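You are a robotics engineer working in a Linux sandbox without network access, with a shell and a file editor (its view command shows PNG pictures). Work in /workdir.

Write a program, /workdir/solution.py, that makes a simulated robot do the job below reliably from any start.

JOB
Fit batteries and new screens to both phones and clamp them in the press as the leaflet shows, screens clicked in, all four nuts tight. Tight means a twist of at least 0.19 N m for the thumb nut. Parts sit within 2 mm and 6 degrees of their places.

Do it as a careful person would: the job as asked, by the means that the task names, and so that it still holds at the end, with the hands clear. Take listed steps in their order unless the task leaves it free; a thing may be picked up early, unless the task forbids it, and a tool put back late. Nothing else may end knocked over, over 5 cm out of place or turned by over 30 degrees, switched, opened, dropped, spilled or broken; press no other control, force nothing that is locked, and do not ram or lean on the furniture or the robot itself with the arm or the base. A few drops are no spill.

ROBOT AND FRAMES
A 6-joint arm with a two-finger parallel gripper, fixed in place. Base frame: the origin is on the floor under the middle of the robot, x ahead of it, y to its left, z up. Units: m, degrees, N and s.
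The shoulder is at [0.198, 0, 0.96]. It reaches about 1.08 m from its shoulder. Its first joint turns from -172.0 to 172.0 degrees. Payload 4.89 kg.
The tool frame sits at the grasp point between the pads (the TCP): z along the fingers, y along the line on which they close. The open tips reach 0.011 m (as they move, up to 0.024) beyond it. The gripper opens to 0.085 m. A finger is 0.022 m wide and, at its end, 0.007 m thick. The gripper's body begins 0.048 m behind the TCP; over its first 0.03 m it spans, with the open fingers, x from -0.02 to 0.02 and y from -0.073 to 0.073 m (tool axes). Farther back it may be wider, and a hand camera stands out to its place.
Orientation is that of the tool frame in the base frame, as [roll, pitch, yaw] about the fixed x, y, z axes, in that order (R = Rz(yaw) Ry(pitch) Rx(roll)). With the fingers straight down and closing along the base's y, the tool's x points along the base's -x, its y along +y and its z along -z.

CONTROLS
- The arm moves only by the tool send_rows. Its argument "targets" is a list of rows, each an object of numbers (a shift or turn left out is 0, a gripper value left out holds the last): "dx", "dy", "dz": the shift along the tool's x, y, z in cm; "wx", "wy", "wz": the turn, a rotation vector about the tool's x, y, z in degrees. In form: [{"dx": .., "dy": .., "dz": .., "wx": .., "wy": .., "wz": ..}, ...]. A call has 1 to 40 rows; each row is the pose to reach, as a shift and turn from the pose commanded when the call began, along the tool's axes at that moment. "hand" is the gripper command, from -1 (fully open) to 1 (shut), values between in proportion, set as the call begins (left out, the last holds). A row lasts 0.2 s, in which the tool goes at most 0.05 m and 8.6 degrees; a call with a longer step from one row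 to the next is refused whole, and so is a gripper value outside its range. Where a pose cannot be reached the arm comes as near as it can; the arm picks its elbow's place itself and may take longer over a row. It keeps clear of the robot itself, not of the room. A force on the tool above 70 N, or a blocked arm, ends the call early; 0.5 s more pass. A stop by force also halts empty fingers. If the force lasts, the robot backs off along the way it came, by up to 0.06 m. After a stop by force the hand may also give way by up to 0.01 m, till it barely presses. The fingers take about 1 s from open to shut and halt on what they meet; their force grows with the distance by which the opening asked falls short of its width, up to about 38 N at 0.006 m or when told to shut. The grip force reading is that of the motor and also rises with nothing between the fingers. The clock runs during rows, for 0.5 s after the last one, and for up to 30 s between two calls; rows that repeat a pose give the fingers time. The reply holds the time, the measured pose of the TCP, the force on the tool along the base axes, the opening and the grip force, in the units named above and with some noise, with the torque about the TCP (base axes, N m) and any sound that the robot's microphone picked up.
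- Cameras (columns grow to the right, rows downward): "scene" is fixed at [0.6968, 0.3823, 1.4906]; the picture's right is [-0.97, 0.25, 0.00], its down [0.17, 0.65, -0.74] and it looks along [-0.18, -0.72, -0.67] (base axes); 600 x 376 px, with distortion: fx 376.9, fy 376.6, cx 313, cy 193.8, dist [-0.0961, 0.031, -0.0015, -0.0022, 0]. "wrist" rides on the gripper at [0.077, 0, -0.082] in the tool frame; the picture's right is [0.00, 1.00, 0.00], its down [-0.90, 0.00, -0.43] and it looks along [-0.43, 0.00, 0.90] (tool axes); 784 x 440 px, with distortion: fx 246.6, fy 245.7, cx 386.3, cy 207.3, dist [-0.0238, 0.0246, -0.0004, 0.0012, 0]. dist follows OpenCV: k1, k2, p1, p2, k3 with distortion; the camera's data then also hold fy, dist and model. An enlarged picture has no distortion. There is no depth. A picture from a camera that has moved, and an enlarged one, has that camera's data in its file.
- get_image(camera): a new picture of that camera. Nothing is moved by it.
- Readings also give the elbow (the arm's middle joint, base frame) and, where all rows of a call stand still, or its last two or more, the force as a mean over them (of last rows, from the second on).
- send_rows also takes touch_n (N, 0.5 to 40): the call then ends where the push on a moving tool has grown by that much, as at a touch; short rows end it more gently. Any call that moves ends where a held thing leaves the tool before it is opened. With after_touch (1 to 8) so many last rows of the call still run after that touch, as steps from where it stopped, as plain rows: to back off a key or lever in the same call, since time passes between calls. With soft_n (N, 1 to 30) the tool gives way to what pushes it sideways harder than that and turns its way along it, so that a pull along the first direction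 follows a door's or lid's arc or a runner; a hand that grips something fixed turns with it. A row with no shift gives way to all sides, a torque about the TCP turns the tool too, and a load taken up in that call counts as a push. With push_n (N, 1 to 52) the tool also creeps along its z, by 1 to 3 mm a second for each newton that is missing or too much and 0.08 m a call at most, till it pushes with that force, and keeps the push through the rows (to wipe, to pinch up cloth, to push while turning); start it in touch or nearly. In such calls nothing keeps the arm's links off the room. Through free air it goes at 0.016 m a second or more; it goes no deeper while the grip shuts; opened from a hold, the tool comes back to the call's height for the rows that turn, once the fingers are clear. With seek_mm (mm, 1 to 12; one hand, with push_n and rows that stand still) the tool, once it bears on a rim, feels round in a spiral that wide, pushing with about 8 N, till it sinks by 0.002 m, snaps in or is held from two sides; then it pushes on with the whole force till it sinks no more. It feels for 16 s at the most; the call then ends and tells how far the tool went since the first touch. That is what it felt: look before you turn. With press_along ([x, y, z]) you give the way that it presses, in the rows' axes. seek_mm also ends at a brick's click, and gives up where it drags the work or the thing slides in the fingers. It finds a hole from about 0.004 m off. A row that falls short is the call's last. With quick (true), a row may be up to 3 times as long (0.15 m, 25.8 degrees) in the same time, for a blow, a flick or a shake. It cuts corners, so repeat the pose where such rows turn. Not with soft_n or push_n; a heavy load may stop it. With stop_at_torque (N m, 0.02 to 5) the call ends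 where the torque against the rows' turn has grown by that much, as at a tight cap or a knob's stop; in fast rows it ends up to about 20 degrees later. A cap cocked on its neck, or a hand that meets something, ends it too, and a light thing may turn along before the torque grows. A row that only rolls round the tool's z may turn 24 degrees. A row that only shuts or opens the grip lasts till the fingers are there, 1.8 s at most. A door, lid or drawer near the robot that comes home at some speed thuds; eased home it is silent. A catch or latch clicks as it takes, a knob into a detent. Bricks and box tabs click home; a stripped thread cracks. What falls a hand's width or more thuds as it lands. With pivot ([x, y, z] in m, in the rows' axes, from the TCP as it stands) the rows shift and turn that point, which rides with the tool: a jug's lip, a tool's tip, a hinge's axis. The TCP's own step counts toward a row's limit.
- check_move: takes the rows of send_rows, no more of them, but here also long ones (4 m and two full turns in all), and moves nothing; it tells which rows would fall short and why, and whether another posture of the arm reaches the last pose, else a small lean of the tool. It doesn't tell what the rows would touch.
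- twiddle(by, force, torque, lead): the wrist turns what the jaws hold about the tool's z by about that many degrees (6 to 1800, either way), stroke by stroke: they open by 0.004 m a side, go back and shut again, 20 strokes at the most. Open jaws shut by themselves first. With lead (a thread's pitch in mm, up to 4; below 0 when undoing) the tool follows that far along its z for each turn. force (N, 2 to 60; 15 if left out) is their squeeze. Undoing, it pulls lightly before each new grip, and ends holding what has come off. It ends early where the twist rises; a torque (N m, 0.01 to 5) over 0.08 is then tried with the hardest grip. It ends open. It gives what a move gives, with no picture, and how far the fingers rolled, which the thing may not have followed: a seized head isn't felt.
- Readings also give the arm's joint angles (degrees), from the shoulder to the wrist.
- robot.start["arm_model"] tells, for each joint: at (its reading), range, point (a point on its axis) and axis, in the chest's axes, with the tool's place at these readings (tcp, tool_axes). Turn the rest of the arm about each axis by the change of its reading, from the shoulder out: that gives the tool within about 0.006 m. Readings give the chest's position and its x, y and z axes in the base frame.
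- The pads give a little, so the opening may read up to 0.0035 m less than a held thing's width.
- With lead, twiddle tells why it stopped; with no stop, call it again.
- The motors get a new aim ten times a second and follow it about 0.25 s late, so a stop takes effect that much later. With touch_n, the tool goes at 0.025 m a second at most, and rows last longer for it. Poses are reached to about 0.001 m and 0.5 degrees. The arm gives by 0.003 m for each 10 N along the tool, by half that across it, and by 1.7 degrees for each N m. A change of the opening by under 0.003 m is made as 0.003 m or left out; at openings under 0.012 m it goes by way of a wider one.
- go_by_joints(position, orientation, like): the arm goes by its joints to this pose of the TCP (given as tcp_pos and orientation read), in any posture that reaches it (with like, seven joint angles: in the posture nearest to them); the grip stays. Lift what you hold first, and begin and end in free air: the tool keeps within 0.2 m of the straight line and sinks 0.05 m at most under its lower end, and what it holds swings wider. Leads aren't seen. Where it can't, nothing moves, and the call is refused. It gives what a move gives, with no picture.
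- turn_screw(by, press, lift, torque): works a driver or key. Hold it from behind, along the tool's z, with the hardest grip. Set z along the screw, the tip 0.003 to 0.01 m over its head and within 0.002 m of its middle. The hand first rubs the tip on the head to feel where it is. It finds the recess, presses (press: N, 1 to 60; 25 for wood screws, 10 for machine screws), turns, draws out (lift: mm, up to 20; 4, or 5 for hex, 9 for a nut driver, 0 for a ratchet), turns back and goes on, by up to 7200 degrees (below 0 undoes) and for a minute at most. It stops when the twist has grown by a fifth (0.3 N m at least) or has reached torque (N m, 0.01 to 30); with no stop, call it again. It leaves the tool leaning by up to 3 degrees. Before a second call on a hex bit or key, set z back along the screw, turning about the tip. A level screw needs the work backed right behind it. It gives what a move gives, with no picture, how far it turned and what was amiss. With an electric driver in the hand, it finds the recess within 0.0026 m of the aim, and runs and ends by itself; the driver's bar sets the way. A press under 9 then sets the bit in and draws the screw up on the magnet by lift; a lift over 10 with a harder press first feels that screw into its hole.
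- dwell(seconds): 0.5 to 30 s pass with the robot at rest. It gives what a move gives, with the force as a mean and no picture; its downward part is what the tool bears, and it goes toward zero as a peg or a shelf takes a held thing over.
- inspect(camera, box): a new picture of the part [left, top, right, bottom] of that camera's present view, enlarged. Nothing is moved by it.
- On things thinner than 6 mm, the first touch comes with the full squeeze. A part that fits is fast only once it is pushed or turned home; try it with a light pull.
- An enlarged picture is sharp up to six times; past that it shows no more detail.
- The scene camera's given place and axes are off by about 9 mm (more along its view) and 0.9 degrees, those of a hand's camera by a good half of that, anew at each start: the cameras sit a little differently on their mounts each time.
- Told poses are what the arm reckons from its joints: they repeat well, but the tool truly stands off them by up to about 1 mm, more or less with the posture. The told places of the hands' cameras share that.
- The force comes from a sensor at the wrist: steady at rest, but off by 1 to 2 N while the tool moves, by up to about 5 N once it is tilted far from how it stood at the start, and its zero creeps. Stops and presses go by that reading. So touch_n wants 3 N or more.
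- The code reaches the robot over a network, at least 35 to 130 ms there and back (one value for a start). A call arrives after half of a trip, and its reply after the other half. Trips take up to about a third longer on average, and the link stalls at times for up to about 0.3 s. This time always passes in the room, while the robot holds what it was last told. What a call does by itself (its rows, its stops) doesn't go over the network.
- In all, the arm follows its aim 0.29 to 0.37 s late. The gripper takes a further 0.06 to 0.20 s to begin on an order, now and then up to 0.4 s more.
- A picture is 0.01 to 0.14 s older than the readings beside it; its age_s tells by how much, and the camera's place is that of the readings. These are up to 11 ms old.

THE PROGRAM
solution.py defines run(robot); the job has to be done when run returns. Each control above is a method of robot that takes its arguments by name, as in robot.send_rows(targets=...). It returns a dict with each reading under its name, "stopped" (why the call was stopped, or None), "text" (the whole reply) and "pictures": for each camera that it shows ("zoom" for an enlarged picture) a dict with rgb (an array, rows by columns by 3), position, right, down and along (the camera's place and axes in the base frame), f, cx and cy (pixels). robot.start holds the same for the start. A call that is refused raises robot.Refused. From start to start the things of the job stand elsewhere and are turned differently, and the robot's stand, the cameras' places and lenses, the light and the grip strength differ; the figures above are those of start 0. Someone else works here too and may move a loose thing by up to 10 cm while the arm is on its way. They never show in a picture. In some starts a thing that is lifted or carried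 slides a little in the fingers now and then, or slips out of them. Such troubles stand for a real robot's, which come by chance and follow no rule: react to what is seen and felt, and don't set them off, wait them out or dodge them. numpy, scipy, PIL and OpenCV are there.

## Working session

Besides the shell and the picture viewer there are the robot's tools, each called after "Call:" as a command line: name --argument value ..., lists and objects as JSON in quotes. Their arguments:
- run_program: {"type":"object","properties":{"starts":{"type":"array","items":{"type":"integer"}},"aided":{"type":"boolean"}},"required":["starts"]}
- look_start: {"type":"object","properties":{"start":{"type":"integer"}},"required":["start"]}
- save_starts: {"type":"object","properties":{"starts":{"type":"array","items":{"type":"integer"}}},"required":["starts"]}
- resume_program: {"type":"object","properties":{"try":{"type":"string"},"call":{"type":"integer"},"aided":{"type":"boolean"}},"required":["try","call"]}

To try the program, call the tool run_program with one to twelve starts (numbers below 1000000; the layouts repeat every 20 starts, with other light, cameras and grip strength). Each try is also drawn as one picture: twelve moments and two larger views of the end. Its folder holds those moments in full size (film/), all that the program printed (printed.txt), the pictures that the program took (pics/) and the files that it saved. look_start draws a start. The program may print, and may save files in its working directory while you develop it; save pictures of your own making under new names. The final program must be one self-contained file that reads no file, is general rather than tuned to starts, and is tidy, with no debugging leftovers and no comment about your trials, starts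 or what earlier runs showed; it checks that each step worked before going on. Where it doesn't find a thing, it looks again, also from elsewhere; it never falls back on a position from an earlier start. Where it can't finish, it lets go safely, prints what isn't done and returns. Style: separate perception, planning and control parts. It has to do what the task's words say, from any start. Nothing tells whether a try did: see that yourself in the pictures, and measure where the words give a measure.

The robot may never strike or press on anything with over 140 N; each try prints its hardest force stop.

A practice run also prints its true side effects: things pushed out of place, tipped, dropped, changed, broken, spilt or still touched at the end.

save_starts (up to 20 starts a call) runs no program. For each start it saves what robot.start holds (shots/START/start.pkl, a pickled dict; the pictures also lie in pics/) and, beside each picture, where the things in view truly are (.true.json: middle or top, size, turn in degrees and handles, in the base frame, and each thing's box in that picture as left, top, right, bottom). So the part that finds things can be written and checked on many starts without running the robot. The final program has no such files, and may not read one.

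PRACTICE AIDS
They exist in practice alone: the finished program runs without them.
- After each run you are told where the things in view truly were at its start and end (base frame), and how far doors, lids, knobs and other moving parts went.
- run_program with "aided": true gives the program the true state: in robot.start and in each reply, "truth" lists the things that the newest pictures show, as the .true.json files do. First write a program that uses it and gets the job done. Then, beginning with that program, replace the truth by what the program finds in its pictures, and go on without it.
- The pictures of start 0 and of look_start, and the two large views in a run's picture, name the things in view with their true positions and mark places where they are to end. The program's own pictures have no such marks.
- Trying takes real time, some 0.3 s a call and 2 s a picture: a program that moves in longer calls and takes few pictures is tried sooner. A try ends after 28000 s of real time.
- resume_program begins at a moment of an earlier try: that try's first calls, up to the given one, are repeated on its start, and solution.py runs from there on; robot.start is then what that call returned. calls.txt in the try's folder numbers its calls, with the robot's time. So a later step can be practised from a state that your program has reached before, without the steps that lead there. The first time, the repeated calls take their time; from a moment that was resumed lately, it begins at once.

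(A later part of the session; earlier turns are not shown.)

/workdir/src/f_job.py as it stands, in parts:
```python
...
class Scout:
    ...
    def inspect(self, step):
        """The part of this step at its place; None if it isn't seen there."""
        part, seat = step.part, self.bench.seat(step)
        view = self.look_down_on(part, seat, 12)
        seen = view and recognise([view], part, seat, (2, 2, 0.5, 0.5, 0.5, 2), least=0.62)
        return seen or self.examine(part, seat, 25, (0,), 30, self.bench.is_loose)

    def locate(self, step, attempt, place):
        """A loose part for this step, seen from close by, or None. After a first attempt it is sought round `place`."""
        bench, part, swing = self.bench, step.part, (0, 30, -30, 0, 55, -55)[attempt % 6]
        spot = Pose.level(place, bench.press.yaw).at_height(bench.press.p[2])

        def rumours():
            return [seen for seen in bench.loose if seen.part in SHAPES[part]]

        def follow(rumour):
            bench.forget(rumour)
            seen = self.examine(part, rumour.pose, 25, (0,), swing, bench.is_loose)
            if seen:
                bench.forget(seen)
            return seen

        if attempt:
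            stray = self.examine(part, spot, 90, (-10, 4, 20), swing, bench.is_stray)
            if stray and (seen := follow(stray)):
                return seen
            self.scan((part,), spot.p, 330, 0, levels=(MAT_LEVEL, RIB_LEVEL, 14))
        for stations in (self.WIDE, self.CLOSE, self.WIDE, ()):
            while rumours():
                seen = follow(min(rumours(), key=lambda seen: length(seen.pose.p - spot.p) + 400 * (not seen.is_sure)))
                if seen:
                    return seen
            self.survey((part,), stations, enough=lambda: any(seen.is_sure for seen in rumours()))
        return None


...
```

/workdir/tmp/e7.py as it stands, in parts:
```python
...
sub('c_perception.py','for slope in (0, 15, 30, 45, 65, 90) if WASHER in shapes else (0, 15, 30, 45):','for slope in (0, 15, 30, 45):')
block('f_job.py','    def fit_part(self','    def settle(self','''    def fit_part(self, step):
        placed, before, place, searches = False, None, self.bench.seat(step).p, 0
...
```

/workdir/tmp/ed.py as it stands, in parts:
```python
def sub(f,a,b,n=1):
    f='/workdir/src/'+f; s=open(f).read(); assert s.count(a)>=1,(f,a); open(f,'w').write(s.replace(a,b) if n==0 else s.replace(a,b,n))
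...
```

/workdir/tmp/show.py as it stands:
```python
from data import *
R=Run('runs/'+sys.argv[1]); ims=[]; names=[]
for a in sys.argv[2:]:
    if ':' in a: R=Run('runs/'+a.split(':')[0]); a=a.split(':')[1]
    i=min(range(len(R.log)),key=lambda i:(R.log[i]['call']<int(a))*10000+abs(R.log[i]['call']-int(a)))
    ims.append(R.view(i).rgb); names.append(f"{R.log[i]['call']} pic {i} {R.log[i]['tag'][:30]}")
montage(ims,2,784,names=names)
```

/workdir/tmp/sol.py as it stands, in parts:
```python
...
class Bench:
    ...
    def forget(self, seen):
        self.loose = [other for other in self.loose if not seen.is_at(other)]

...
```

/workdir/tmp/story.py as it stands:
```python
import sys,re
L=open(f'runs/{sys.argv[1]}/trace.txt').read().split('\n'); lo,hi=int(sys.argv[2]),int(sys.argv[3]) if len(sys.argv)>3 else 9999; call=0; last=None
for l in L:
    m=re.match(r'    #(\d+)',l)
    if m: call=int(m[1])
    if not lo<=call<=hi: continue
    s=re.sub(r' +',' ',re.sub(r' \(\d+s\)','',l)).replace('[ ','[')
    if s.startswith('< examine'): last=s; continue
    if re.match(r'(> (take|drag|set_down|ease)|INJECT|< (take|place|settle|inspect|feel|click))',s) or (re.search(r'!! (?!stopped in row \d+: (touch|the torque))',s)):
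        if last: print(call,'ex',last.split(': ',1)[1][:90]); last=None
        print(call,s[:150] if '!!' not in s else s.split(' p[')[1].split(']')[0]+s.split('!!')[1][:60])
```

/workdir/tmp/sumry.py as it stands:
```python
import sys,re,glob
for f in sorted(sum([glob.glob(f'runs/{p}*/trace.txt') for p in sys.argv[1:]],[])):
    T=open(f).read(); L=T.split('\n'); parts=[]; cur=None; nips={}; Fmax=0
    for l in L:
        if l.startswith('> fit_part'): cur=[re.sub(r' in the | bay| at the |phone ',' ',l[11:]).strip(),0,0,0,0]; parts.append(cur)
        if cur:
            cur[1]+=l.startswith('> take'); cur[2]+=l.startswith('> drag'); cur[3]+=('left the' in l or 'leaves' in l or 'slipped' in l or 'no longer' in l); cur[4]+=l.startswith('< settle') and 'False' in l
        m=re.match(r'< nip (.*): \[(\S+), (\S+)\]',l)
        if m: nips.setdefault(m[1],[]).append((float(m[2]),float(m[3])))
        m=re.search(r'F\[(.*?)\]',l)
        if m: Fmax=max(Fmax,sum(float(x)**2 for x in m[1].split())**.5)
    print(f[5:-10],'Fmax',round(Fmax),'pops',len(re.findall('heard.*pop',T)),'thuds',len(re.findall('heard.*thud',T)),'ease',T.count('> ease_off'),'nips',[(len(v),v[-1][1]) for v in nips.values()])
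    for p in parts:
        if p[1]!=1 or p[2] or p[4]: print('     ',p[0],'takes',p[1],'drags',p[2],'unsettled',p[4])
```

Call:
run_program --starts '[212,213,214,215,216,217,218,219]' --aided true

```text
start 212: the program ran to its end; ended at 1634 s after 1041 calls; force stops 0; side effects: press nut a on the floor; picture: runs/035_start212/film.png
truly, at the start (base frame, m): gold phone body middle [0.43, -0.151, 0.756], turned -133.0 degrees; slim battery middle [0.586, -0.189, 0.755], turned -133.0 degrees; silicone pad middle [0.55, -0.022, 0.755], turned -133.0 degrees; press plate middle [0.558, -0.27, 0.757], turned -133.0 degrees; washer middle [0.612, -0.132, 0.754], turned -133.0 degrees; washer middle [0.646, -0.095, 0.754], turned -133.0 degrees; blue phone body middle [0.218, -0.401, 0.756], turned -141.0 degrees; slim battery middle [0.245, -0.559, 0.755], turned -141.0 degrees; silicone pad middle [0.081, -0.511, 0.755], turned -141.0 degrees; press plate middle [0.328, -0.537, 0.757], turned -141.0 degrees; washer middle [0.186, -0.581, 0.754], turned -141.0 degrees; washer middle [0.147, -0.612, 0.754], turned -141.0 degrees; white screen middle [0.49, -0.087, 0.754], turned -133.0 degrees; thumb nut middle [0.729, -0.173, 0.752], turned 53.0 degrees; thumb nut middle [0.601, 0.072, 0.747], turned 27.0 degrees; black screen middle [0.15, -0.456, 0.754], turned -141.0 degrees
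truly, at the end (base frame, m): gold phone body middle [0.449, -0.318, 0.757], turned -135.0 degrees; press plate middle [0.448, -0.319, 0.771], turned -135.0 degrees; washer middle [0.504, -0.373, 0.776], turned -130.0 degrees; blue phone body middle [0.375, -0.392, 0.757], turned -135.0 degrees; silicone pad middle [0.375, -0.392, 0.765], turned -134.0 degrees; press plate middle [0.375, -0.392, 0.771], turned -135.0 degrees; washer middle [0.43, -0.448, 0.776], turned -114.0 degrees; white screen middle [0.449, -0.318, 0.761], turned -135.0 degrees; thumb nut middle [0.32, -0.337, 0.791], turned 54.0 degrees; black screen middle [0.375, -0.392, 0.761], turned -135.0 degrees; thumb nut middle [0.393, -0.263, 0.791], turned 23.0 degrees; thumb nut middle [0.503, -0.373, 0.791], turned 58.0 degrees; parts board middle [0.559, -0.152, 0.746], turned -133.0 degrees; parts board middle [0.209, -0.53, 0.746], turned -141.0 degrees; leaflet middle [0.639, -0.594, 0.873], turned -134.0 degrees
Stopped: no nut was found. Still to do: fit the nut at the back in the blue bay; tighten the nut at the front in the gold bay; tighten the nut at the back in the gold bay; tighten the nut at the front in the blue bay; tighten the nut at the back in the blue bay.
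5 left; wall 1529 latched [True, True]

start 213: the program ran to its end; ended at 2663 s after 1589 calls; force stops 0; side effects: none; picture: runs/035_start213/film.png
truly, at the start (base frame, m): gold phone body middle [0.606, -0.224, 0.756], turned -136.0 degrees; slim battery middle [0.759, -0.27, 0.755], turned -136.0 degrees; silicone pad middle [0.732, -0.101, 0.755], turned -136.0 degrees; press plate middle [0.728, -0.349, 0.757], turned -136.0 degrees; washer middle [0.788, -0.214, 0.754], turned -136.0 degrees; washer middle [0.824, -0.179, 0.754], turned -136.0 degrees; blue phone body middle [0.332, -0.459, 0.756], turned -134.0 degrees; slim battery middle [0.379, -0.612, 0.755], turned -134.0 degrees; silicone pad middle [0.21, -0.585, 0.755], turned -134.0 degrees; press plate middle [0.458, -0.58, 0.757], turned -134.0 degrees; washer middle [0.323, -0.641, 0.754], turned -134.0 degrees; washer middle [0.288, -0.677, 0.754], turned -134.0 degrees; white screen middle [0.669, -0.162, 0.754], turned -136.0 degrees; thumb nut middle [0.712, -0.474, 0.747], turned -122.0 degrees; thumb nut middle [0.914, -0.105, 0.747], turned -63.0 degrees; black screen middle [0.271, -0.522, 0.754], turned -134.0 degrees
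truly, at the end (base frame, m): gold phone body middle [0.59, -0.389, 0.757], turned -135.0 degrees; silicone pad middle [0.589, -0.389, 0.765], turned -135.0 degrees; press plate middle [0.59, -0.39, 0.771], turned -135.0 degrees; blue phone body middle [0.517, -0.463, 0.757], turned -135.0 degrees; silicone pad middle [0.517, -0.462, 0.765], turned -135.0 degrees; press plate middle [0.516, -0.463, 0.771], turned -135.0 degrees; washer middle [0.571, -0.517, 0.776], turned -132.0 degrees; white screen middle [0.59, -0.389, 0.761], turned -135.0 degrees; thumb nut middle [0.535, -0.334, 0.784], turned -52.0 degrees; thumb nut middle [0.645, -0.444, 0.784], turned -152.0 degrees; black screen middle [0.517, -0.463, 0.761], turned -135.0 degrees; thumb nut middle [0.461, -0.407, 0.784], turned 86.0 degrees; thumb nut middle [0.571, -0.518, 0.784], turned 79.0 degrees; parts board middle [0.34, -0.588, 0.746], turned -134.0 degrees; parts board middle [0.735, -0.231, 0.746], turned -136.0 degrees; leaflet middle [0.785, -0.597, 0.873], turned -136.0 degrees
0 left; wall 2367 latched [True, True]

start 214: the program ran to its end; ended at 2726 s after 1568 calls; force stops 0; side effects: none; picture: runs/035_start214/film.png
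truly, at the start (base frame, m): gold phone body middle [0.618, -0.125, 0.756], turned -137.0 degrees; slim battery middle [0.771, -0.173, 0.755], turned -137.0 degrees; silicone pad middle [0.745, -0.004, 0.755], turned -137.0 degrees; press plate middle [0.738, -0.252, 0.757], turned -137.0 degrees; washer middle [0.8, -0.117, 0.754], turned -137.0 degrees; washer middle [0.837, -0.082, 0.754], turned -137.0 degrees; blue phone body middle [0.376, -0.346, 0.756], turned -136.0 degrees; slim battery middle [0.416, -0.501, 0.755], turned -136.0 degrees; silicone pad middle [0.249, -0.468, 0.755], turned -136.0 degrees; press plate middle [0.497, -0.472, 0.757], turned -136.0 degrees; washer middle [0.359, -0.528, 0.754], turned -136.0 degrees; washer middle [0.323, -0.563, 0.754], turned -136.0 degrees; white screen middle [0.681, -0.064, 0.754], turned -137.0 degrees; thumb nut middle [0.702, -0.37, 0.747], turned 142.0 degrees; thumb nut middle [0.966, -0.049, 0.747], turned 7.0 degrees; black screen middle [0.312, -0.407, 0.754], turned -136.0 degrees
truly, at the end (base frame, m): gold phone body middle [0.625, -0.283, 0.757], turned -135.0 degrees; silicone pad middle [0.624, -0.283, 0.765], turned -135.0 degrees; press plate middle [0.625, -0.284, 0.771], turned -135.0 degrees; blue phone body middle [0.552, -0.357, 0.757], turned -135.0 degrees; silicone pad middle [0.551, -0.356, 0.765], turned -135.0 degrees; press plate middle [0.552, -0.357, 0.771], turned -135.0 degrees; washer middle [0.606, -0.412, 0.776], turned -139.0 degrees; white screen middle [0.625, -0.283, 0.761], turned -135.0 degrees; thumb nut middle [0.607, -0.412, 0.784], turned 69.0 degrees; thumb nut middle [0.57, -0.228, 0.784], turned -65.0 degrees; black screen middle [0.552, -0.357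, 0.761], turned -135.0 degrees; thumb nut middle [0.496, -0.301, 0.784], turned -14.0 degrees; thumb nut middle [0.68, -0.338, 0.784], turned 71.0 degrees; parts board middle [0.747, -0.133, 0.746], turned -137.0 degrees; parts board middle [0.378, -0.475, 0.746], turned -136.0 degrees; leaflet middle [0.803, -0.539, 0.873], turned -139.0 degrees
0 left; wall 2481 latched [True, True]

start 215: the program ran to its end; ended at 2486 s after 1545 calls; force stops 0; side effects: none; picture: runs/035_start215/film.png
truly, at the start (base frame, m): gold phone body middle [0.621, -0.156, 0.756], turned -131.0 degrees; slim battery middle [0.777, -0.189, 0.755], turned -131.0 degrees; silicone pad middle [0.736, -0.023, 0.755], turned -131.0 degrees; press plate middle [0.753, -0.271, 0.757], turned -131.0 degrees; washer middle [0.802, -0.13, 0.754], turned -131.0 degrees; washer middle [0.835, -0.093, 0.754], turned -131.0 degrees; blue phone body middle [0.336, -0.374, 0.756], turned -134.0 degrees; slim battery middle [0.382, -0.528, 0.755], turned -134.0 degrees; silicone pad middle [0.213, -0.5, 0.755], turned -134.0 degrees; press plate middle [0.462, -0.497, 0.757], turned -134.0 degrees; washer middle [0.326, -0.557, 0.754], turned -134.0 degrees; white screen middle [0.678, -0.089, 0.754], turned -131.0 degrees; thumb nut middle [0.649, -0.455, 0.747], turned 10.0 degrees; thumb nut middle [0.925, -0.142, 0.752], turned 96.0 degrees; black screen middle [0.275, -0.437, 0.754], turned -134.0 degrees; thumb nut middle [0.21, -0.648, 0.747], turned 5.0 degrees
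truly, at the end (base frame, m): gold phone body middle [0.59, -0.318, 0.757], turned -135.0 degrees; silicone pad middle [0.59, -0.318, 0.764], turned -135.0 degrees; press plate middle [0.59, -0.319, 0.771], turned -135.0 degrees; washer middle [0.571, -0.447, 0.776], turned 160.0 degrees; blue phone body middle [0.516, -0.392, 0.757], turned -135.0 degrees; silicone pad middle [0.516, -0.392, 0.765], turned -134.0 degrees; press plate middle [0.517, -0.392, 0.771], turned -135.0 degrees; white screen middle [0.59, -0.318, 0.761], turned -135.0 degrees; thumb nut middle [0.535, -0.263, 0.784], turned 30.0 degrees; thumb nut middle [0.571, -0.447, 0.785], turned 146.0 degrees; black screen middle [0.516, -0.392, 0.761], turned -134.0 degrees; thumb nut middle [0.461, -0.337, 0.785], turned -6.0 degrees; thumb nut middle [0.645, -0.373, 0.784], turned 74.0 degrees; parts board middle [0.343, -0.504, 0.746], turned -134.0 degrees; parts board middle [0.75, -0.152, 0.746], turned -131.0 degrees; leaflet middle [0.75, -0.606, 0.873], turned -141.0 degrees
0 left; wall 2232 latched [True, True]

start 216: the program ran to its end; ended at 1824 s after 1222 calls; force stops 0; side effects: none; picture: runs/035_start216/film.png
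truly, at the start (base frame, m): gold phone body middle [0.617, -0.134, 0.756], turned -127.0 degrees; slim battery middle [0.776, -0.155, 0.755], turned -127.0 degrees; silicone pad middle [0.722, 0.007, 0.755], turned -127.0 degrees; press plate middle [0.757, -0.239, 0.757], turned -127.0 degrees; washer middle [0.796, -0.095, 0.754], turned -127.0 degrees; washer middle [0.825, -0.055, 0.754], turned -127.0 degrees; blue phone body middle [0.406, -0.349, 0.756], turned -137.0 degrees; slim battery middle [0.443, -0.505, 0.755], turned -137.0 degrees; silicone pad middle [0.276, -0.468, 0.755], turned -137.0 degrees; press plate middle [0.525, -0.477, 0.757], turned -137.0 degrees; washer middle [0.386, -0.531, 0.754], turned -137.0 degrees; white screen middle [0.669, -0.064, 0.754], turned -127.0 degrees; thumb nut middle [0.871, -0.08, 0.752], turned -153.0 degrees; thumb nut middle [0.986, -0.082, 0.747], turned -143.0 degrees; black screen middle [0.341, -0.409, 0.754], turned -137.0 degrees; thumb nut middle [0.694, -0.41, 0.747], turned 65.0 degrees
truly, at the end (base frame, m): gold phone body middle [0.625, -0.283, 0.757], turned -135.0 degrees; silicone pad middle [0.625, -0.283, 0.765], turned -135.0 degrees; press plate middle [0.626, -0.283, 0.771], turned -135.0 degrees; washer middle [0.57, -0.228, 0.776], turned -118.0 degrees; blue phone body middle [0.552, -0.357, 0.757], turned -135.0 degrees; silicone pad middle [0.552, -0.356, 0.765], turned -135.0 degrees; press plate middle [0.552, -0.356, 0.771], turned -135.0 degrees; washer middle [0.68, -0.338, 0.78], turned -143.0 degrees; white screen middle [0.625, -0.283, 0.761], turned -136.0 degrees; thumb nut middle [0.871, -0.08, 0.752], turned -153.0 degrees; thumb nut middle [0.986, -0.082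, 0.747], turned -143.0 degrees; black screen middle [0.552, -0.357, 0.761], turned -134.0 degrees; thumb nut middle [0.694, -0.41, 0.747], turned 65.0 degrees; thumb nut middle [0.28, -0.696, 0.747], turned 3.0 degrees; parts board middle [0.406, -0.478, 0.746], turned -137.0 degrees; parts board middle [0.746, -0.121, 0.746], turned -127.0 degrees
Stopped: no washer was found. Still to do: fit the washer at the back in the gold bay; fit the washer at the front in the blue bay; fit the washer at the back in the blue bay; fit the nut at the front in the gold bay; fit the nut at the back in the gold bay; fit the nut at the front in the blue bay; fit the nut at the back in the blue bay; tighten the nut at the front in the gold bay; tighten the nut at the back in the gold bay; tighten the nut at the front in the blue bay; tighten the nut at the back in the blue bay.
11 left; wall 1783 latched [True, True]

start 217: the program ran to its end; ended at 2252 s after 1334 calls; force stops 0; side effects: none; picture: runs/035_start217/film.png
truly, at the start (base frame, m): gold phone body middle [0.592, -0.091, 0.756], turned -142.0 degrees; slim battery middle [0.74, -0.154, 0.755], turned -142.0 degrees; silicone pad middle [0.732, 0.017, 0.755], turned -142.0 degrees; press plate middle [0.699, -0.229, 0.757], turned -142.0 degrees; washer middle [0.775, -0.101, 0.754], turned -142.0 degrees; washer middle [0.814, -0.071, 0.754], turned -142.0 degrees; blue phone body middle [0.338, -0.373, 0.756], turned -139.0 degrees; slim battery middle [0.372, -0.53, 0.755], turned -139.0 degrees; silicone pad middle [0.206, -0.489, 0.755], turned -139.0 degrees; press plate middle [0.454, -0.505, 0.757], turned -139.0 degrees; washer middle [0.313, -0.554, 0.754], turned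 -139.0 degrees; washer middle [0.276, -0.587, 0.754], turned -139.0 degrees; white screen middle [0.662, -0.037, 0.754], turned -142.0 degrees; thumb nut middle [0.415, -0.232, 0.747], turned 68.0 degrees; thumb nut middle [0.866, -0.21, 0.752], turned 40.0 degrees; black screen middle [0.272, -0.431, 0.754], turned -139.0 degrees
truly, at the end (base frame, m): gold phone body middle [0.554, -0.283, 0.757], turned -135.0 degrees; press plate middle [0.554, -0.284, 0.771], turned -135.0 degrees; blue phone body middle [0.481, -0.357, 0.757], turned -135.0 degrees; press plate middle [0.481, -0.357, 0.771], turned -135.0 degrees; washer middle [0.536, -0.412, 0.776], turned -142.0 degrees; white screen middle [0.554, -0.283, 0.761], turned -135.0 degrees; thumb nut middle [0.499, -0.228, 0.784], turned -23.0 degrees; thumb nut middle [0.609, -0.338, 0.784], turned -32.0 degrees; black screen middle [0.481, -0.357, 0.761], turned -135.0 degrees; thumb nut middle [0.426, -0.301, 0.785], turned 75.0 degrees; thumb nut middle [0.536, -0.412, 0.785], turned 120.0 degrees; parts board middle [0.335, -0.503, 0.746], turned -139.0 degrees; parts board middle [0.72, -0.112, 0.746], turned -142.0 degrees; leaflet middle [0.693, -0.607, 0.873], turned -133.0 degrees
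0 left; wall 2020 latched [True, True]

start 218: the program ran to its end; ended at 2681 s after 1483 calls; force stops 0; side effects: none; picture: runs/035_start218/film.png
truly, at the start (base frame, m): gold phone body middle [0.485, -0.085, 0.756], turned -137.0 degrees; slim battery middle [0.637, -0.135, 0.755], turned -137.0 degrees; silicone pad middle [0.614, 0.034, 0.755], turned -137.0 degrees; press plate middle [0.603, -0.214, 0.757], turned -137.0 degrees; washer middle [0.667, -0.08, 0.754], turned -137.0 degrees; washer middle [0.704, -0.046, 0.754], turned -137.0 degrees; blue phone body middle [0.228, -0.353, 0.756], turned -132.0 degrees; slim battery middle [0.28, -0.504, 0.755], turned -132.0 degrees; silicone pad middle [0.11, -0.484, 0.755], turned -132.0 degrees; press plate middle [0.358, -0.469, 0.757], turned -132.0 degrees; washer middle [0.225, -0.535, 0.754], turned -132.0 degrees; washer middle [0.192, -0.573, 0.754], turned -132.0 degrees; white screen middle [0.549, -0.026, 0.754], turned -137.0 degrees; thumb nut middle [0.748, 0.089, 0.747], turned -71.0 degrees; thumb nut middle [0.87, -0.219, 0.747], turned 63.0 degrees; black screen middle [0.169, -0.418, 0.754], turned -132.0 degrees
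truly, at the end (base frame, m): gold phone body middle [0.484, -0.283, 0.757], turned -135.0 degrees; silicone pad middle [0.484, -0.283, 0.765], turned -135.0 degrees; press plate middle [0.484, -0.284, 0.771], turned -135.0 degrees; blue phone body middle [0.41, -0.357, 0.757], turned -135.0 degrees; silicone pad middle [0.41, -0.357, 0.765], turned -135.0 degrees; press plate middle [0.41, -0.357, 0.771], turned -135.0 degrees; washer middle [0.465, -0.412, 0.776], turned 115.0 degrees; white screen middle [0.484, -0.283, 0.761], turned -135.0 degrees; thumb nut middle [0.429, -0.228, 0.785], turned -98.0 degrees; thumb nut middle [0.465, -0.412, 0.784], turned 80.0 degrees; black screen middle [0.41, -0.357, 0.761], turned -134.0 degrees; thumb nut middle [0.539, -0.338, 0.785], turned -142.0 degrees; thumb nut middle [0.355, -0.301, 0.784], turned 125.0 degrees; parts board middle [0.24, -0.482, 0.746], turned -132.0 degrees; leaflet middle [0.716, -0.416, 0.873], turned -136.0 degrees; parts board middle [0.614, -0.096, 0.746], turned -137.0 degrees
0 left; wall 2342 latched [True, True]

start 219: the program ran to its end; ended at 2591 s after 1562 calls; force stops 0; side effects: none; picture: runs/035_start219/film.png
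truly, at the start (base frame, m): gold phone body middle [0.636, -0.2, 0.756], turned -137.0 degrees; slim battery middle [0.789, -0.249, 0.755], turned -137.0 degrees; silicone pad middle [0.765, -0.08, 0.755], turned -137.0 degrees; press plate middle [0.755, -0.328, 0.757], turned -137.0 degrees; washer middle [0.819, -0.194, 0.754], turned -137.0 degrees; washer middle [0.856, -0.16, 0.754], turned -137.0 degrees; blue phone body middle [0.363, -0.475, 0.756], turned -136.0 degrees; slim battery middle [0.404, -0.63, 0.755], turned -136.0 degrees; silicone pad middle [0.237, -0.597, 0.755], turned -136.0 degrees; press plate middle [0.485, -0.601, 0.757], turned -136.0 degrees; washer middle [0.347, -0.657, 0.754], turned -136.0 degrees; washer middle [0.311, -0.692, 0.754], turned -136.0 degrees; white screen middle [0.701, -0.14, 0.754], turned -137.0 degrees; thumb nut middle [0.669, -0.47, 0.747], turned 110.0 degrees; thumb nut middle [0.912, -0.286, 0.752], turned -165.0 degrees; black screen middle [0.3, -0.536, 0.754], turned -136.0 degrees
truly, at the end (base frame, m): gold phone body middle [0.625, -0.354, 0.757], turned -135.0 degrees; press plate middle [0.626, -0.353, 0.771], turned -135.0 degrees; blue phone body middle [0.551, -0.428, 0.757], turned -135.0 degrees; press plate middle [0.551, -0.427, 0.771], turned -135.0 degrees; washer middle [0.606, -0.483, 0.776], turned -138.0 degrees; white screen middle [0.625, -0.354, 0.761], turned -135.0 degrees; thumb nut middle [0.68, -0.409, 0.784], turned 38.0 degrees; thumb nut middle [0.607, -0.482, 0.784], turned 72.0 degrees; black screen middle [0.551, -0.428, 0.761], turned -135.0 degrees; thumb nut middle [0.496, -0.372, 0.784], turned 86.0 degrees; thumb nut middle [0.57, -0.298, 0.784], turned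 119.0 degrees; parts board middle [0.765, -0.209, 0.746], turned -137.0 degrees; parts board middle [0.366, -0.605, 0.746], turned -136.0 degrees; leaflet middle [0.88, -0.562, 0.873], turned -137.0 degrees
0 left; wall 2390 latched [True, True]
```

```bash
cd /workdir; python3 tmp/sumry.py 035 | cut -c1-170; grep -c INJECT runs/035*/trace.txt | tr '\n' ' '; echo; n=$(grep "^> fit_part nut at the back in the blue" runs/035_start212/trace.txt | sed 's/.*#//'); python3 tmp/story.py 035_start212 $n $((n+130)) | head -30; n=$(grep "^> fit_part washer at the back in the gold" runs/035_start216/trace.txt | sed 's/.*#//'); python3 tmp/story.py 035_start216 $n | head -60
```

```text
035_start212 Fmax 27 pops 0 thuds 1 ease 0 nips []
      gold  body gold  #47 takes 2 drags 0 unsettled 0
      battery gold  #122 takes 2 drags 0 unsettled 0
      plate blue  #347 takes 2 drags 0 unsettled 0
      washer front blue  #455 takes 2 drags 0 unsettled 0
      washer back blue  #516 takes 2 drags 0 unsettled 0
      nut front gold  #576 takes 2 drags 0 unsettled 0
      nut back gold  #629 takes 2 drags 0 unsettled 0
      nut back blue  #737 takes 0 drags 0 unsettled 0
035_start213 Fmax 27 pops 0 thuds 0 ease 0 nips [(16, 0.24), (16, 0.27), (18, 0.24), (18, 0.3)]
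      gold  body gold  #47 takes 2 drags 0 unsettled 0
      white screen gold  #183 takes 2 drags 0 unsettled 0
      pad gold  #267 takes 3 drags 0 unsettled 0
      plate gold  #361 takes 2 drags 0 unsettled 0
      plate blue  #407 takes 2 drags 0 unsettled 0
      washer front gold  #455 takes 2 drags 0 unsettled 0
      nut front gold  #590 takes 5 drags 0 unsettled 0
      nut back gold  #713 takes 2 drags 0 unsettled 0
      nut front blue  #769 takes 2 drags 0 unsettled 0
      nut back blue  #822 takes 2 drags 0 unsettled 0
035_start214 Fmax 33 pops 0 thuds 0 ease 0 nips [(15, 0.26), (15, 0.26), (14, 0.3), (14, 0.28)]
      blue  body blue  #74 takes 2 drags 1 unsettled 0
      battery blue  #166 takes 2 drags 0 unsettled 0
      pad blue  #309 takes 2 drags 0 unsettled 0
      washer front gold  #411 takes 2 drags 0 unsettled 0
      washer back gold  #468 takes 3 drags 0 unsettled 0
      nut back gold  #642 takes 2 drags 0 unsettled 0
      nut front blue  #699 takes 4 drags 0 unsettled 0
035_start215 Fmax 34 pops 0 thuds 0 ease 0 nips [(16, 0.28), (16, 0.3), (12, 0.29), (11, 0.22)]
      gold  body gold  #47 takes 4 drags 1 unsettled 0
      plate blue  #373 takes 3 drags 0 unsettled 0
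      washer front gold  #438 takes 2 drags 0 unsettled 0
      washer back gold  #489 takes 3 drags 0 unsettled 0
      washer back blue  #584 takes 4 drags 0 unsettled 0
      nut front gold  #696 takes 2 drags 0 unsettled 0
      nut back gold  #747 takes 2 drags 0 unsettled 0
      nut front blue  #811 takes 2 drags 0 unsettled 0
      nut back blue  #863 takes 2 drags 0 unsettled 0
035_start216 Fmax 35 pops 1 thuds 0 ease 0 nips []
      gold  body gold  #47 takes 2 drags 0 unsettled 0
      battery gold  #120 takes 2 drags 0 unsettled 0
      battery blue  #168 takes 2 drags 0 unsettled 0
      black screen blue  #250 takes 1 drags 0 unsettled 1
      pad gold  #307 takes 2 drags 1 unsettled 0
      plate gold  #407 takes 2 drags 0 unsettled 0
      plate blue  #453 takes 2 drags 0 unsettled 0
      washer back gold  #541 takes 8 drags 0 unsettled 9
035_start217 Fmax 36 pops 0 thuds 0 ease 0 nips [(17, 0.25), (19, 0.22), (11, 0.22), (11, 0.22)]
      blue  body blue  #74 takes 2 drags 0 unsettled 0
      washer back gold  #379 takes 3 drags 0 unsettled 0
      nut front blue  #586 takes 2 drags 0 unsettled 0
035_start218 Fmax 38 pops 0 thuds 0 ease 0 nips [(17, 0.34), (15, 0.29), (16, 0.29), (17, 0.29)]
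      battery gold  #101 takes 2 drags 0 unsettled 0
      white screen gold  #166 takes 2 drags 1 unsettled 0
      washer front blue  #454 takes 2 drags 0 unsettled 0
      nut front gold  #548 takes 3 drags 0 unsettled 0
      nut front blue  #659 takes 2 drags 0 unsettled 0
      nut back blue  #712 takes 2 drags 0 unsettled 0
035_start219 Fmax 32 pops 0 thuds 0 ease 0 nips [(15, 0.24), (15, 0.24), (15, 0.3), (13, 0.31)]
      blue  body blue  #74 takes 2 drags 0 unsettled 0
      plate gold  #303 takes 2 drags 0 unsettled 0
      plate blue  #363 takes 2 drags 0 unsettled 0
      washer front gold  #422 takes 2 drags 0 unsettled 0
      washer back gold  #477 takes 2 drags 0 unsettled 0
      washer front blue  #541 takes 3 drags 0 unsettled 0
      nut front gold  #645 takes 2 drags 0 unsettled 0
      nut front blue  #735 takes 2 drags 0 unsettled 0
      nut back blue  #787 takes 3 drags 0 unsettled 0
runs/035_start212/trace.txt:7 runs/035_start213/trace.txt:9 runs/035_start214/trace.txt:7 runs/035_start215/trace.txt:9 runs/035_start216/trace.txt:7 runs/035_start217/trace.txt:3 runs/035_start218/trace.txt:4 runs/035_start219/trace.txt:9 
737 < feel : -0.20
737 < settle nut at the front in the blue bay: True
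541 < feel : 0.10
541 < settle washer at the front in the gold bay: True
546 ex <washer [-354.57 -19.04 -0.79 0. 0. 0. ] 1.00>
546 > take washer #546 lean 0 swing 0 tips [0. 0. -5.] open 30
555 < take washer: [0.79 0.31 18.9 ] look [-0.01 0.32 -0.44 -0.04 -0.02 -0. ]
559 INJECT washer [-101. 78.8 66.9 126.8 -127.5 0.1]
559 < place washer at the back in the gold bay: False
575 ex <washer [-203.86 58.13 -9.42 0. 0. 0. ] 0.96>
575 > take washer #575 lean 12 swing 0 tips [0. -10.6 1.9] open 24
579 < take washer: None
591 ex <washer [-296.51 65.98 -9.34 0. 0. -0. ] 0.92>
591 > take washer #591 lean -12 swing -0 tips [0. 10.6 1.9] open 24
601 -296.5 72. 18.4 stopped in row 2: the held thing left the tool; the command
605 < take washer: [10.98 0.2 24.78] look [-0.02 0.12 -0.12 0.01 0.01 -0. ]
610 -49.7 83.1 53.8 stopped in row 13: the held thing left the tool; the comman
610 < place washer at the back in the gold bay: False
628 ex <washer [291.85 5.85 -0.97 0. 0. -0. ] 0.99>
628 > take washer #628 lean 0 swing -0 tips [0. 0. -5.] open 30
637 < take washer: [-0.32 0.14 19.27] look [-0. 0.08 -0.11 -0.03 -0.01 -0. ]
644 < place washer at the back in the gold bay: True
647 < inspect washer at the back in the gold bay: <washer [-52.39 78. 22.14 0. 0.03 -0. ] 0.94>
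653 < feel : 1.80
653 < settle washer at the back in the gold bay: False
664 ex <washer [341.99 3.91 -0.59 0. 0. -0. ] 0.98>
664 > take washer #664 lean 0 swing -0 tips [0. 0. -5.] open 30
673 < take washer: [0.04 0.24 19.29] look [-0.01 0.54 -0.72 -0.08 -0.03 -0. ]
680 < place washer at the back in the gold bay: True
683 < inspect washer at the back in the gold bay: <washer [-51.81 78.54 22.68 -0.1 -0.1 -0. ] 0.80>
689 < feel : 3.70
689 < settle washer at the back in the gold bay: False
700 ex <washer [-52.01 78.41 25.53 0. 0. 0. ] 0.78>
700 < inspect washer at the back in the gold bay: <washer [-51.71 78.39 22.62 -0.1 -0.08 -0. ] 0.83>
706 < feel : 3.50
706 < settle washer at the back in the gold bay: False
833 ex <washer [-51.98 78.71 25.62 0. 0. 0. ] 0.70>
833 > take washer #833 lean 0 swing 0 tips [0. 0. -5.] open 30
840 < take washer: [0.76 0.32 20.18] look [-0.04 0.71 -0.98 -0.07 0.01 0. ]
867 < place washer at the back in the gold bay: True
870 < inspect washer at the back in the gold bay: <washer [-51.76 78.66 22.75 -0.08 -0.1 -0. ] 0.83>
876 < feel : 3.60
876 < settle washer at the back in the gold bay: False
1011 ex <washer [-51.8 78.5 25.85 0. 0. -0. ] 0.84>
1011 < inspect washer at the back in the gold bay: <washer [-51.7 78.59 22.91 -0.02 -0.05 -0. ] 0.80>
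1017 < feel : 3.50
1017 < settle washer at the back in the gold bay: False
1025 ex <washer [-51.79 78.7 24.97 0. 0. -0. ] 0.80>
1025 > take washer #1025 lean 0 swing -0 tips [0. 0. -4.8] open 30
1032 < take washer: [1.41 0.24 20.63] look [-0.01 0.48 -0.7 -0.08 -0.02 -0. ]
1039 < place washer at the back in the gold bay: True
1042 < inspect washer at the back in the gold bay: <washer [-52.63 77.83 22.95 0. 0.14 -0. ] 0.86>
1048 < feel : 3.80
1048 < settle washer at the back in the gold bay: False
1061 ex <washer [-52.91 77.73 24.78 0. 0. -0. ] 0.93>
1061 < inspect washer at the back in the gold bay: <washer [-52.68 77.64 22.83 -0.05 0.1 -0. ] 0.82>
1067 < feel : 3.60
1067 < settle washer at the back in the gold bay: False
1085 ex <washer [-52.87 77.88 24.83 0. 0. -0. ] 0.82>
1085 > take washer #1085 lean 0 swing -0 tips [0. 0. -4.6] open 30
1092 < take washer: [-0.07 -0. 20.67] look [0. 0. 0. 0. 0. 0.]
1099 < place washer at the back in the gold bay: True
```

```bash
cd /workdir; sed -n '/#605 /,/^> take washer #628/p' runs/035_start216/trace.txt | cut -c1-170 | grep -v "'hand': -1.0" | head -40; python3 tmp/story.py 035_start212 576 700 | head -40; grep -n thud runs/035_start212/trace.txt | cut -c1-200; python3 tmp/show.py 035_start216 607 613 615 621
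```

```text
    #605 890.9 send {} p[-296.7   72.1   28.8] F[ 0.5 -0.3 -0.1] T-0.02 gap 16.3/22.3 | washer [12.  1. 23.] t0
< take washer: [10.98  0.2  24.78] look [-0.02  0.12 -0.12  0.01  0.01 -0.  ] (22s)
> place washer at the back in the gold bay #605
    #606 895.1 send {} p[-51.8  83.3  71.3] F[ 0.9 -0.8  0.9] T-0.01 gap 16.3/22.3 | washer [11.  0. 23.] t1
> measure washer #606
    #607 picture 148
      fit (array([ 0.71,  0.55, -0.06, -0.32, -0.  ,  0.  ]), 0.96)
      fit (array([ 0.7 ,  1.05, -0.58, -0.13, -0.  , -0.  ]), 0.96)
      fit (array([ 0.84,  0.49,  2.43, -0.11,  0.02,  0.  ]), 0.7)
      fit None
      fit (array([ 0.32,  2.37, -7.26, -0.26, -0.01, -0.  ]), 0.62)
      fit (array([ 0.48,  2.37, -4.79, -0.21, -0.01, -0.  ]), 0.7)
      fit (array([ 0.69, -4.69,  4.15, -0.03, -0.  , -0.  ]), 0.98)
      fit None
      fit None
      fit None
      fit None
      fit None
      fit None
      fit None
      fit None
      fit None
< measure washer: [10.45 -0.51 24.95] look [-0.02  0.12 -0.12  0.01  0.01 -0.  ] (1s)
    #608 896.8 send {} p[-52.6  82.4  71. ] F[ 0.7 -0.6  0.2] T-0.01 gap 16.3/22.1 | washer [10.  0. 22.] t1
    #609 898.2 send {'touch_n': 6.0} p[-52.6  82.4  64.3] F[ 0.3 -0.7  0.7] T0.03 gap 16.3/22.1 | washer [11.  0. 23.] t1
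    #610 901.6 send {'touch_n': 6.0} p[-49.7  83.1  53.8] F[-1.4 -2.   0.7] T0.02 gap 10.3/0.9 !! stopped in row 13: the held thing left the tool; the commanded pose is n
< place washer at the back in the gold bay: False (13s)
< bring washer at the back in the gold bay: False (38s)
> examine washer #610 [-49.7  83.1   0.    0.    0.    0. ] 90
    #613 picture 149
    #615 picture 150
< examine washer: <washer [-51.63  78.07  21.05   0.     0.     0.  ] 0.77> (12s)
> examine washer #615 [-51.6  78.1  21.    0.    0.    0. ] 25
    #618 picture 151
    #621 picture 152
< examine washer: None (9s)
> scan  #621
    #623 picture 153
< scan : None (4s)
> examine washer #623 [291.3   4.4  -5.8   0.2  -0.3  -0. ] 25
576 < feel : 0.00
576 < settle washer at the back in the blue bay: True
581 ex <nut [-435.84 -168.12 -13.83 0. 0. -0. ] 0.99>
581 > take nut #581 lean 0 swing -0 tips [0. 0. 3.8] open 37.6
590 < take nut: [-0.45 -0.44 27.43] look [-0.03 0.03 -0.09 -0.1 0.01 0. ]
592 -244.3 -123.2 43.5 heard: thud
594 INJECT nut [-244.2 -123.2 46.8 -127. 127.5 0.2]
594 < place nut at the front in the gold bay: False
606 ex <nut [380.02 50. -9.44 0. 0. 0. ] 1.00>
606 > take nut #606 lean 0 swing 0 tips [0. 0. 1.] open 37.6
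615 < take nut: [0.08 -0.48 24.44] look [0. -0.12 0.15 -0.01 0.01 0. ]
622 < place nut at the front in the gold bay: True
624 < inspect nut at the front in the gold bay: <nut [-52.06 -78.23 28.96 0. 0. -0. ] 0.98>
629 < feel : -0.10
629 < settle nut at the front in the gold bay: True
637 ex <nut [468.19 0.24 -14.06 0. 0. 0. ] 0.99>
637 > take nut #637 lean 0 swing 0 tips [0. 0. 4.1] open 37.6
646 < take nut: [-0.1 -0.16 28.06] look [0.03 -0.13 0.18 0.01 -0.09 0. ]
650 INJECT nut [-52.3 77.9 75.4 127.3 -127.1 0.1]
650 < place nut at the back in the gold bay: False
660 ex <nut [-17.74 72.08 4.04 34.02 29.81 78.53] 1.00>
660 > take nut #660 lean -25 swing -83 tips [0. 4.8 6.2] open 37.6
669 < take nut: [7.18 0.31 28.08] look [0.01 0.45 -0.3 -0.31 -0.12 -0. ]
676 < place nut at the back in the gold bay: True
678 < inspect nut at the back in the gold bay: <nut [-52.09 77.84 29.05 0.05 -0.02 0. ] 1.00>
683 < feel : 0.00
683 < settle nut at the back in the gold bay: True
1381:    #592 844.2 send {'hand': 0.24} p[-244.3 -123.2   43.5] F[ 0.3  0.4 -0.5] T-0.03 gap 33.1/0.0 !! heard: thud
```

View /workdir/tmp/a.png

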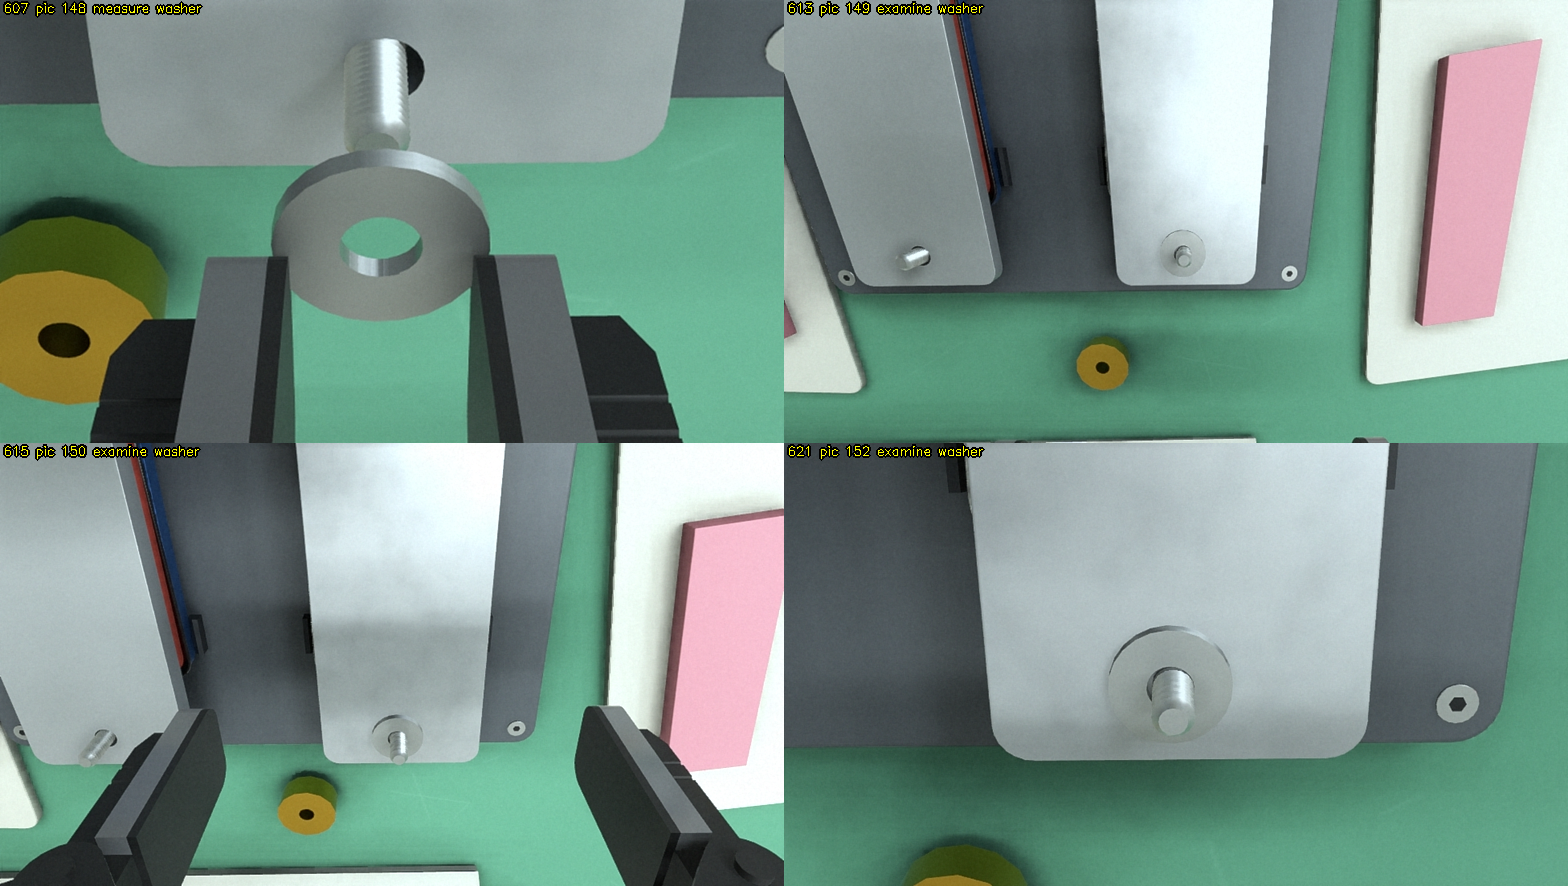

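```bash
cd /workdir/tmp; python3 - <<'E'
from ed import *
sub('f_job.py','''            if stray and (seen := follow(stray)):
                return seen
''','''            if seen := (stray and follow(stray)) or self.inspect(step):
                bench.forget(seen)
                return seen
''')
E
cd ..; sed -n '/^> place black screen/,/^< fit_part black/p' runs/035_start216/trace.txt | grep -v "fit None\|fit (" | cut -c1-150 | sed 's/; the comm.*//' | head -50; grep -h "^< inspect .* screen" runs/03[45]*/trace.txt | sed 's/.*<//; s/ (.*//' | sort | awk '{$1=$1};1'
```

```text
> place black screen in the blue bay #263
    #264 393.9 send {} p[52.3 -0.1 38.8] F[-0.3  0.1  0.6] T0.04 gap 58.0/17.6 | blue p [ 0. -0. 35.] t0 | black  [ 1.  0. 12.] t0
> measure black screen #264
    #265 picture 71
< measure black screen: [-0.57 -0.5  14.43] look [-0.    0.03 -0.03 -0.09 -0.03  0.01] (1s)
    #266 396.0 send {} p[51.7 -0.9 39. ] F[-0.4  0.   0. ] T0.02 gap 58.0/18.0 | blue p [-1. -1. 35.] t0 | black  [ 1.  1. 12.] t0
    #267 397.5 send {'touch_n': 6.0} p[51.8 -1.  30.8] F[-0.2  0.4  0.7] T-0.01 gap 58.0/18.0 | blue p [-1. -1. 27.] t0 | black  [ 1.  1. 12.] t0
    #268 400.0 send {'touch_n': 6.0} p[52.  -0.7 26.7] F[ 0.3 -0.1  1.6] T0.01 gap 58.0/18.3 !! stopped in row 10: touch | blue p [-1. -1. 23.] t0 | b
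    #269 401.7 send {'hand': -0.49} p[52.  -0.7 26.7] F[ 0.4 -0.   1. ] T0.01 gap 63.9/0.2
    #270 402.9 send {} p[51.6 -0.7 51.3] F[-0.4  0.4  0.3] T-0.01 gap 63.9/0.0
< place black screen in the blue bay: True (14s)
< bring black screen in the blue bay: True (22s)
> settle black screen in the blue bay #270
> inspect black screen in the blue bay #270
    #271 404.1 send {'hand': -1.0} p[51.8 -0.7 68.3] F[0.5 0.3 0.4] T0.0 gap 84.9/0.0
    #272 405.5 send {'hand': -1.0} p[ 49.9  54.7 120.5] F[-0.3  0.   0.5] T-0.02 gap 84.9/0.0
    #273 picture 72
< inspect black screen in the blue bay: <black screen [51.76  0.44  6.97 -0.23  0.24  2.02] 0.80> (2s)
> click  #273
    #274 407.7 send {'hand': 0.99} p[52.2 -0.1 68. ] F[0.6 0.6 0.6] T0.01 gap 0.0/34.2
    #275 409.9 send {'touch_n': 5.0} p[52.3 -0.  38.5] F[-0.1  0.5  0.4] T0.0 gap 0.0/33.5
    #276 412.3 send {'touch_n': 3.5} p[52.2  0.2 33.7] F[0.5 0.2 0.8] T0.03 gap 0.0/32.4 !! stopped in row 9: touch
    #277 413.7 send {} p[52.3  0.2 33.6] F[-0.2  1.   4.8] T0.03 gap 0.0/31.6
    #278 415.1 send {} p[52.3  0.3 33.4] F[-1.1  2.   9.5] T0.02 gap 0.0/31.3
    #279 416.4 send {} p[52.3  0.5 33.3] F[-1.9  2.9 13.9] T0.03 gap 0.0/32.0
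    #280 417.8 send {} p[52.4  0.4 33.2] F[-2.6  3.6 18.4] T0.02 gap 0.0/31.9
    #281 419.2 send {} p[52.2  0.5 33.1] F[-2.9  2.2 20.9] T0.03 gap 0.0/31.5
    #282 420.6 send {} p[52.2  0.6 33. ] F[-4.1  5.1 25.7] T-0.02 gap 0.0/32.4
    #283 422.0 send {} p[52.1  0.6 32.9] F[-4.8  3.9 30.1] T-0.04 gap 0.0/32.2
    #284 423.4 send {} p[52.1  0.5 32.6] F[-5.8  4.7 34.4] T-0.13 gap 0.0/32.3 !! heard: snap
    #285 425.2 send {} p[52.1  0.7 48.1] F[0.2 0.1 0.4] T-0.01 gap 0.0/33.9 !! heard: pop
< click : False (16s)
< settle black screen in the blue bay: False (18s)
> examine black screen #285 [52.  0.  0.  0.  0.  0.] 90
    #286 426.4 send {'hand': -1.0} p[52.3 -0.5 67.9] F[0.1 0.4 0.8] T0.01 gap 64.4/0.1
    #287 428.2 send {'hand': -1.0} p[ 49.4   1.2 142.4] F[0.1 0.2 0.5] T-0.02 gap 85.1/0.1
    #288 picture 73
    #289 429.9 send {'hand': -1.0} p[ 92.1 -74.2  90.9] F[0.7 0.4 0.8] T0.02 gap 85.1/0.2
    #290 picture 74
< examine black screen: <black screen [51.47  1.24  6.14  0.    0.    1.56] 0.92> (5s)
> examine black screen #290 [51.5  1.2  6.1  0.   0.   1.6] 25
    #291 433.3 send {'hand': -1.0} p[ 27.9  38.4 118.3] F[-0.1  0.5  0.6] T0.0 gap 85.1/0.1
    #292 picture 75
    #293 435.0 send {'hand': -1.0} p[ 66.8 -29.2  87.4] F[0.5 0.1 0.5] T-0.01 gap 85.1/0.1
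    #294 picture 76
< examine black screen: <black screen [51.75  0.38  7.28  0.    0.    1.7 ] 0.82> (5s)
> settle black screen in the blue bay #294
> inspect black screen in the blue bay #294
    #295 438.5 send {'hand': -1.0} p[ 50.4  54.5 121.6] F[0.1 0.4 0.5] T0.01 gap 85.1/0.1
    #296 picture 77
black screen [51.48 0.44 6.66 -0.06 -0.14 1.64] 0.79>
black screen [51.6 -0.02 6.75 -0.16 0.03 0.09] 0.77>
black screen [51.72 0.27 6.83 -0.12 0.05 0.01] 0.79>
black screen [51.76 0.44 6.97 -0.23 0.24 2.02] 0.80>
black screen [51.77 0.39 6.78 -0.43 0.2 0.23] 0.78>
black screen [51.8 0.35 6.94 -0.32 0.24 0.43] 0.80>
black screen [51.81 0.65 7.01 -0.64 -0.01 0.2 ] 0.77>
black screen [51.84 0.29 6.72 -0.3 0.14 -0.12] 0.79>
black screen [51.84 -0.68 6.95 -0.17 -0.01 0.19] 0.83>
black screen [51.86 0.21 6.87 -0.45 -0.1 -0.11] 0.80>
black screen [52. -0.07 6.91 -0.23 -0.04 -0.16] 0.84>
black screen [52.08 0.33 7. -0.17 -0.2 0.13] 0.79>
black screen [52.11 -0.04 6.85 -0.32 -0.07 -0.06] 0.79>
black screen [52.18 -0.3 7.04 0.03 0.15 1.25] 0.84>
black screen [52.19 0.74 6.89 -0.5 -0.02 0.03] 0.86>
black screen [52.2 -0.21 6.89 -0.52 -0.25 -0.14] 0.83>
black screen [52.36 -0.58 6.94 -0.24 0.01 0.06] 0.84>
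black screen [52.46 -0.25 6.95 0.15 0.14 0.98] 0.71>
white screen [-51.58 0.15 7.64 -0.37 -0. 0.06] 0.99>
white screen [-51.66 0.19 7.4 -0.34 -0.15 -0.63] 0.98>
white screen [-51.86 0.52 7.38 -0.33 0.04 -0.29] 0.99>
white screen [-51.89 0.15 7.34 -0.46 -0.03 0.02] 0.99>
white screen [-51.89 0.19 7.44 -0.28 0.06 -0.18] 0.99>
white screen [-52.08 0.05 7.23 -0.22 -0.09 -0.13] 0.99>
white screen [-52.11 0.18 7.44 -0.34 -0. -0.11] 0.99>
white screen [-52.12 0.25 7.34 -0.42 -0.07 0.1 ] 0.99>
white screen [-52.16 0.17 7.37 -0.4 0.04 -0.31] 0.99>
white screen [-52.17 0.07 7.42 -0.32 0.02 0.04] 0.99>
white screen [-52.2 0.35 7.65 -0.32 -0.04 -0.12] 0.99>
white screen [-52.25 0.31 7.63 -0.32 0.1 0.03] 0.99>
white screen [-52.35 -0.16 7.46 -0.25 0.08 -0.14] 0.99>
white screen [-52.36 -0.28 7.4 -0.28 -0.05 -0.2 ] 0.99>
white screen [-52.39 -0.04 7.52 -0.42 -0.1 -0.03] 0.99>
white screen [-52.52 -0.07 7.48 -0.21 0.01 -0.11] 0.99>
```

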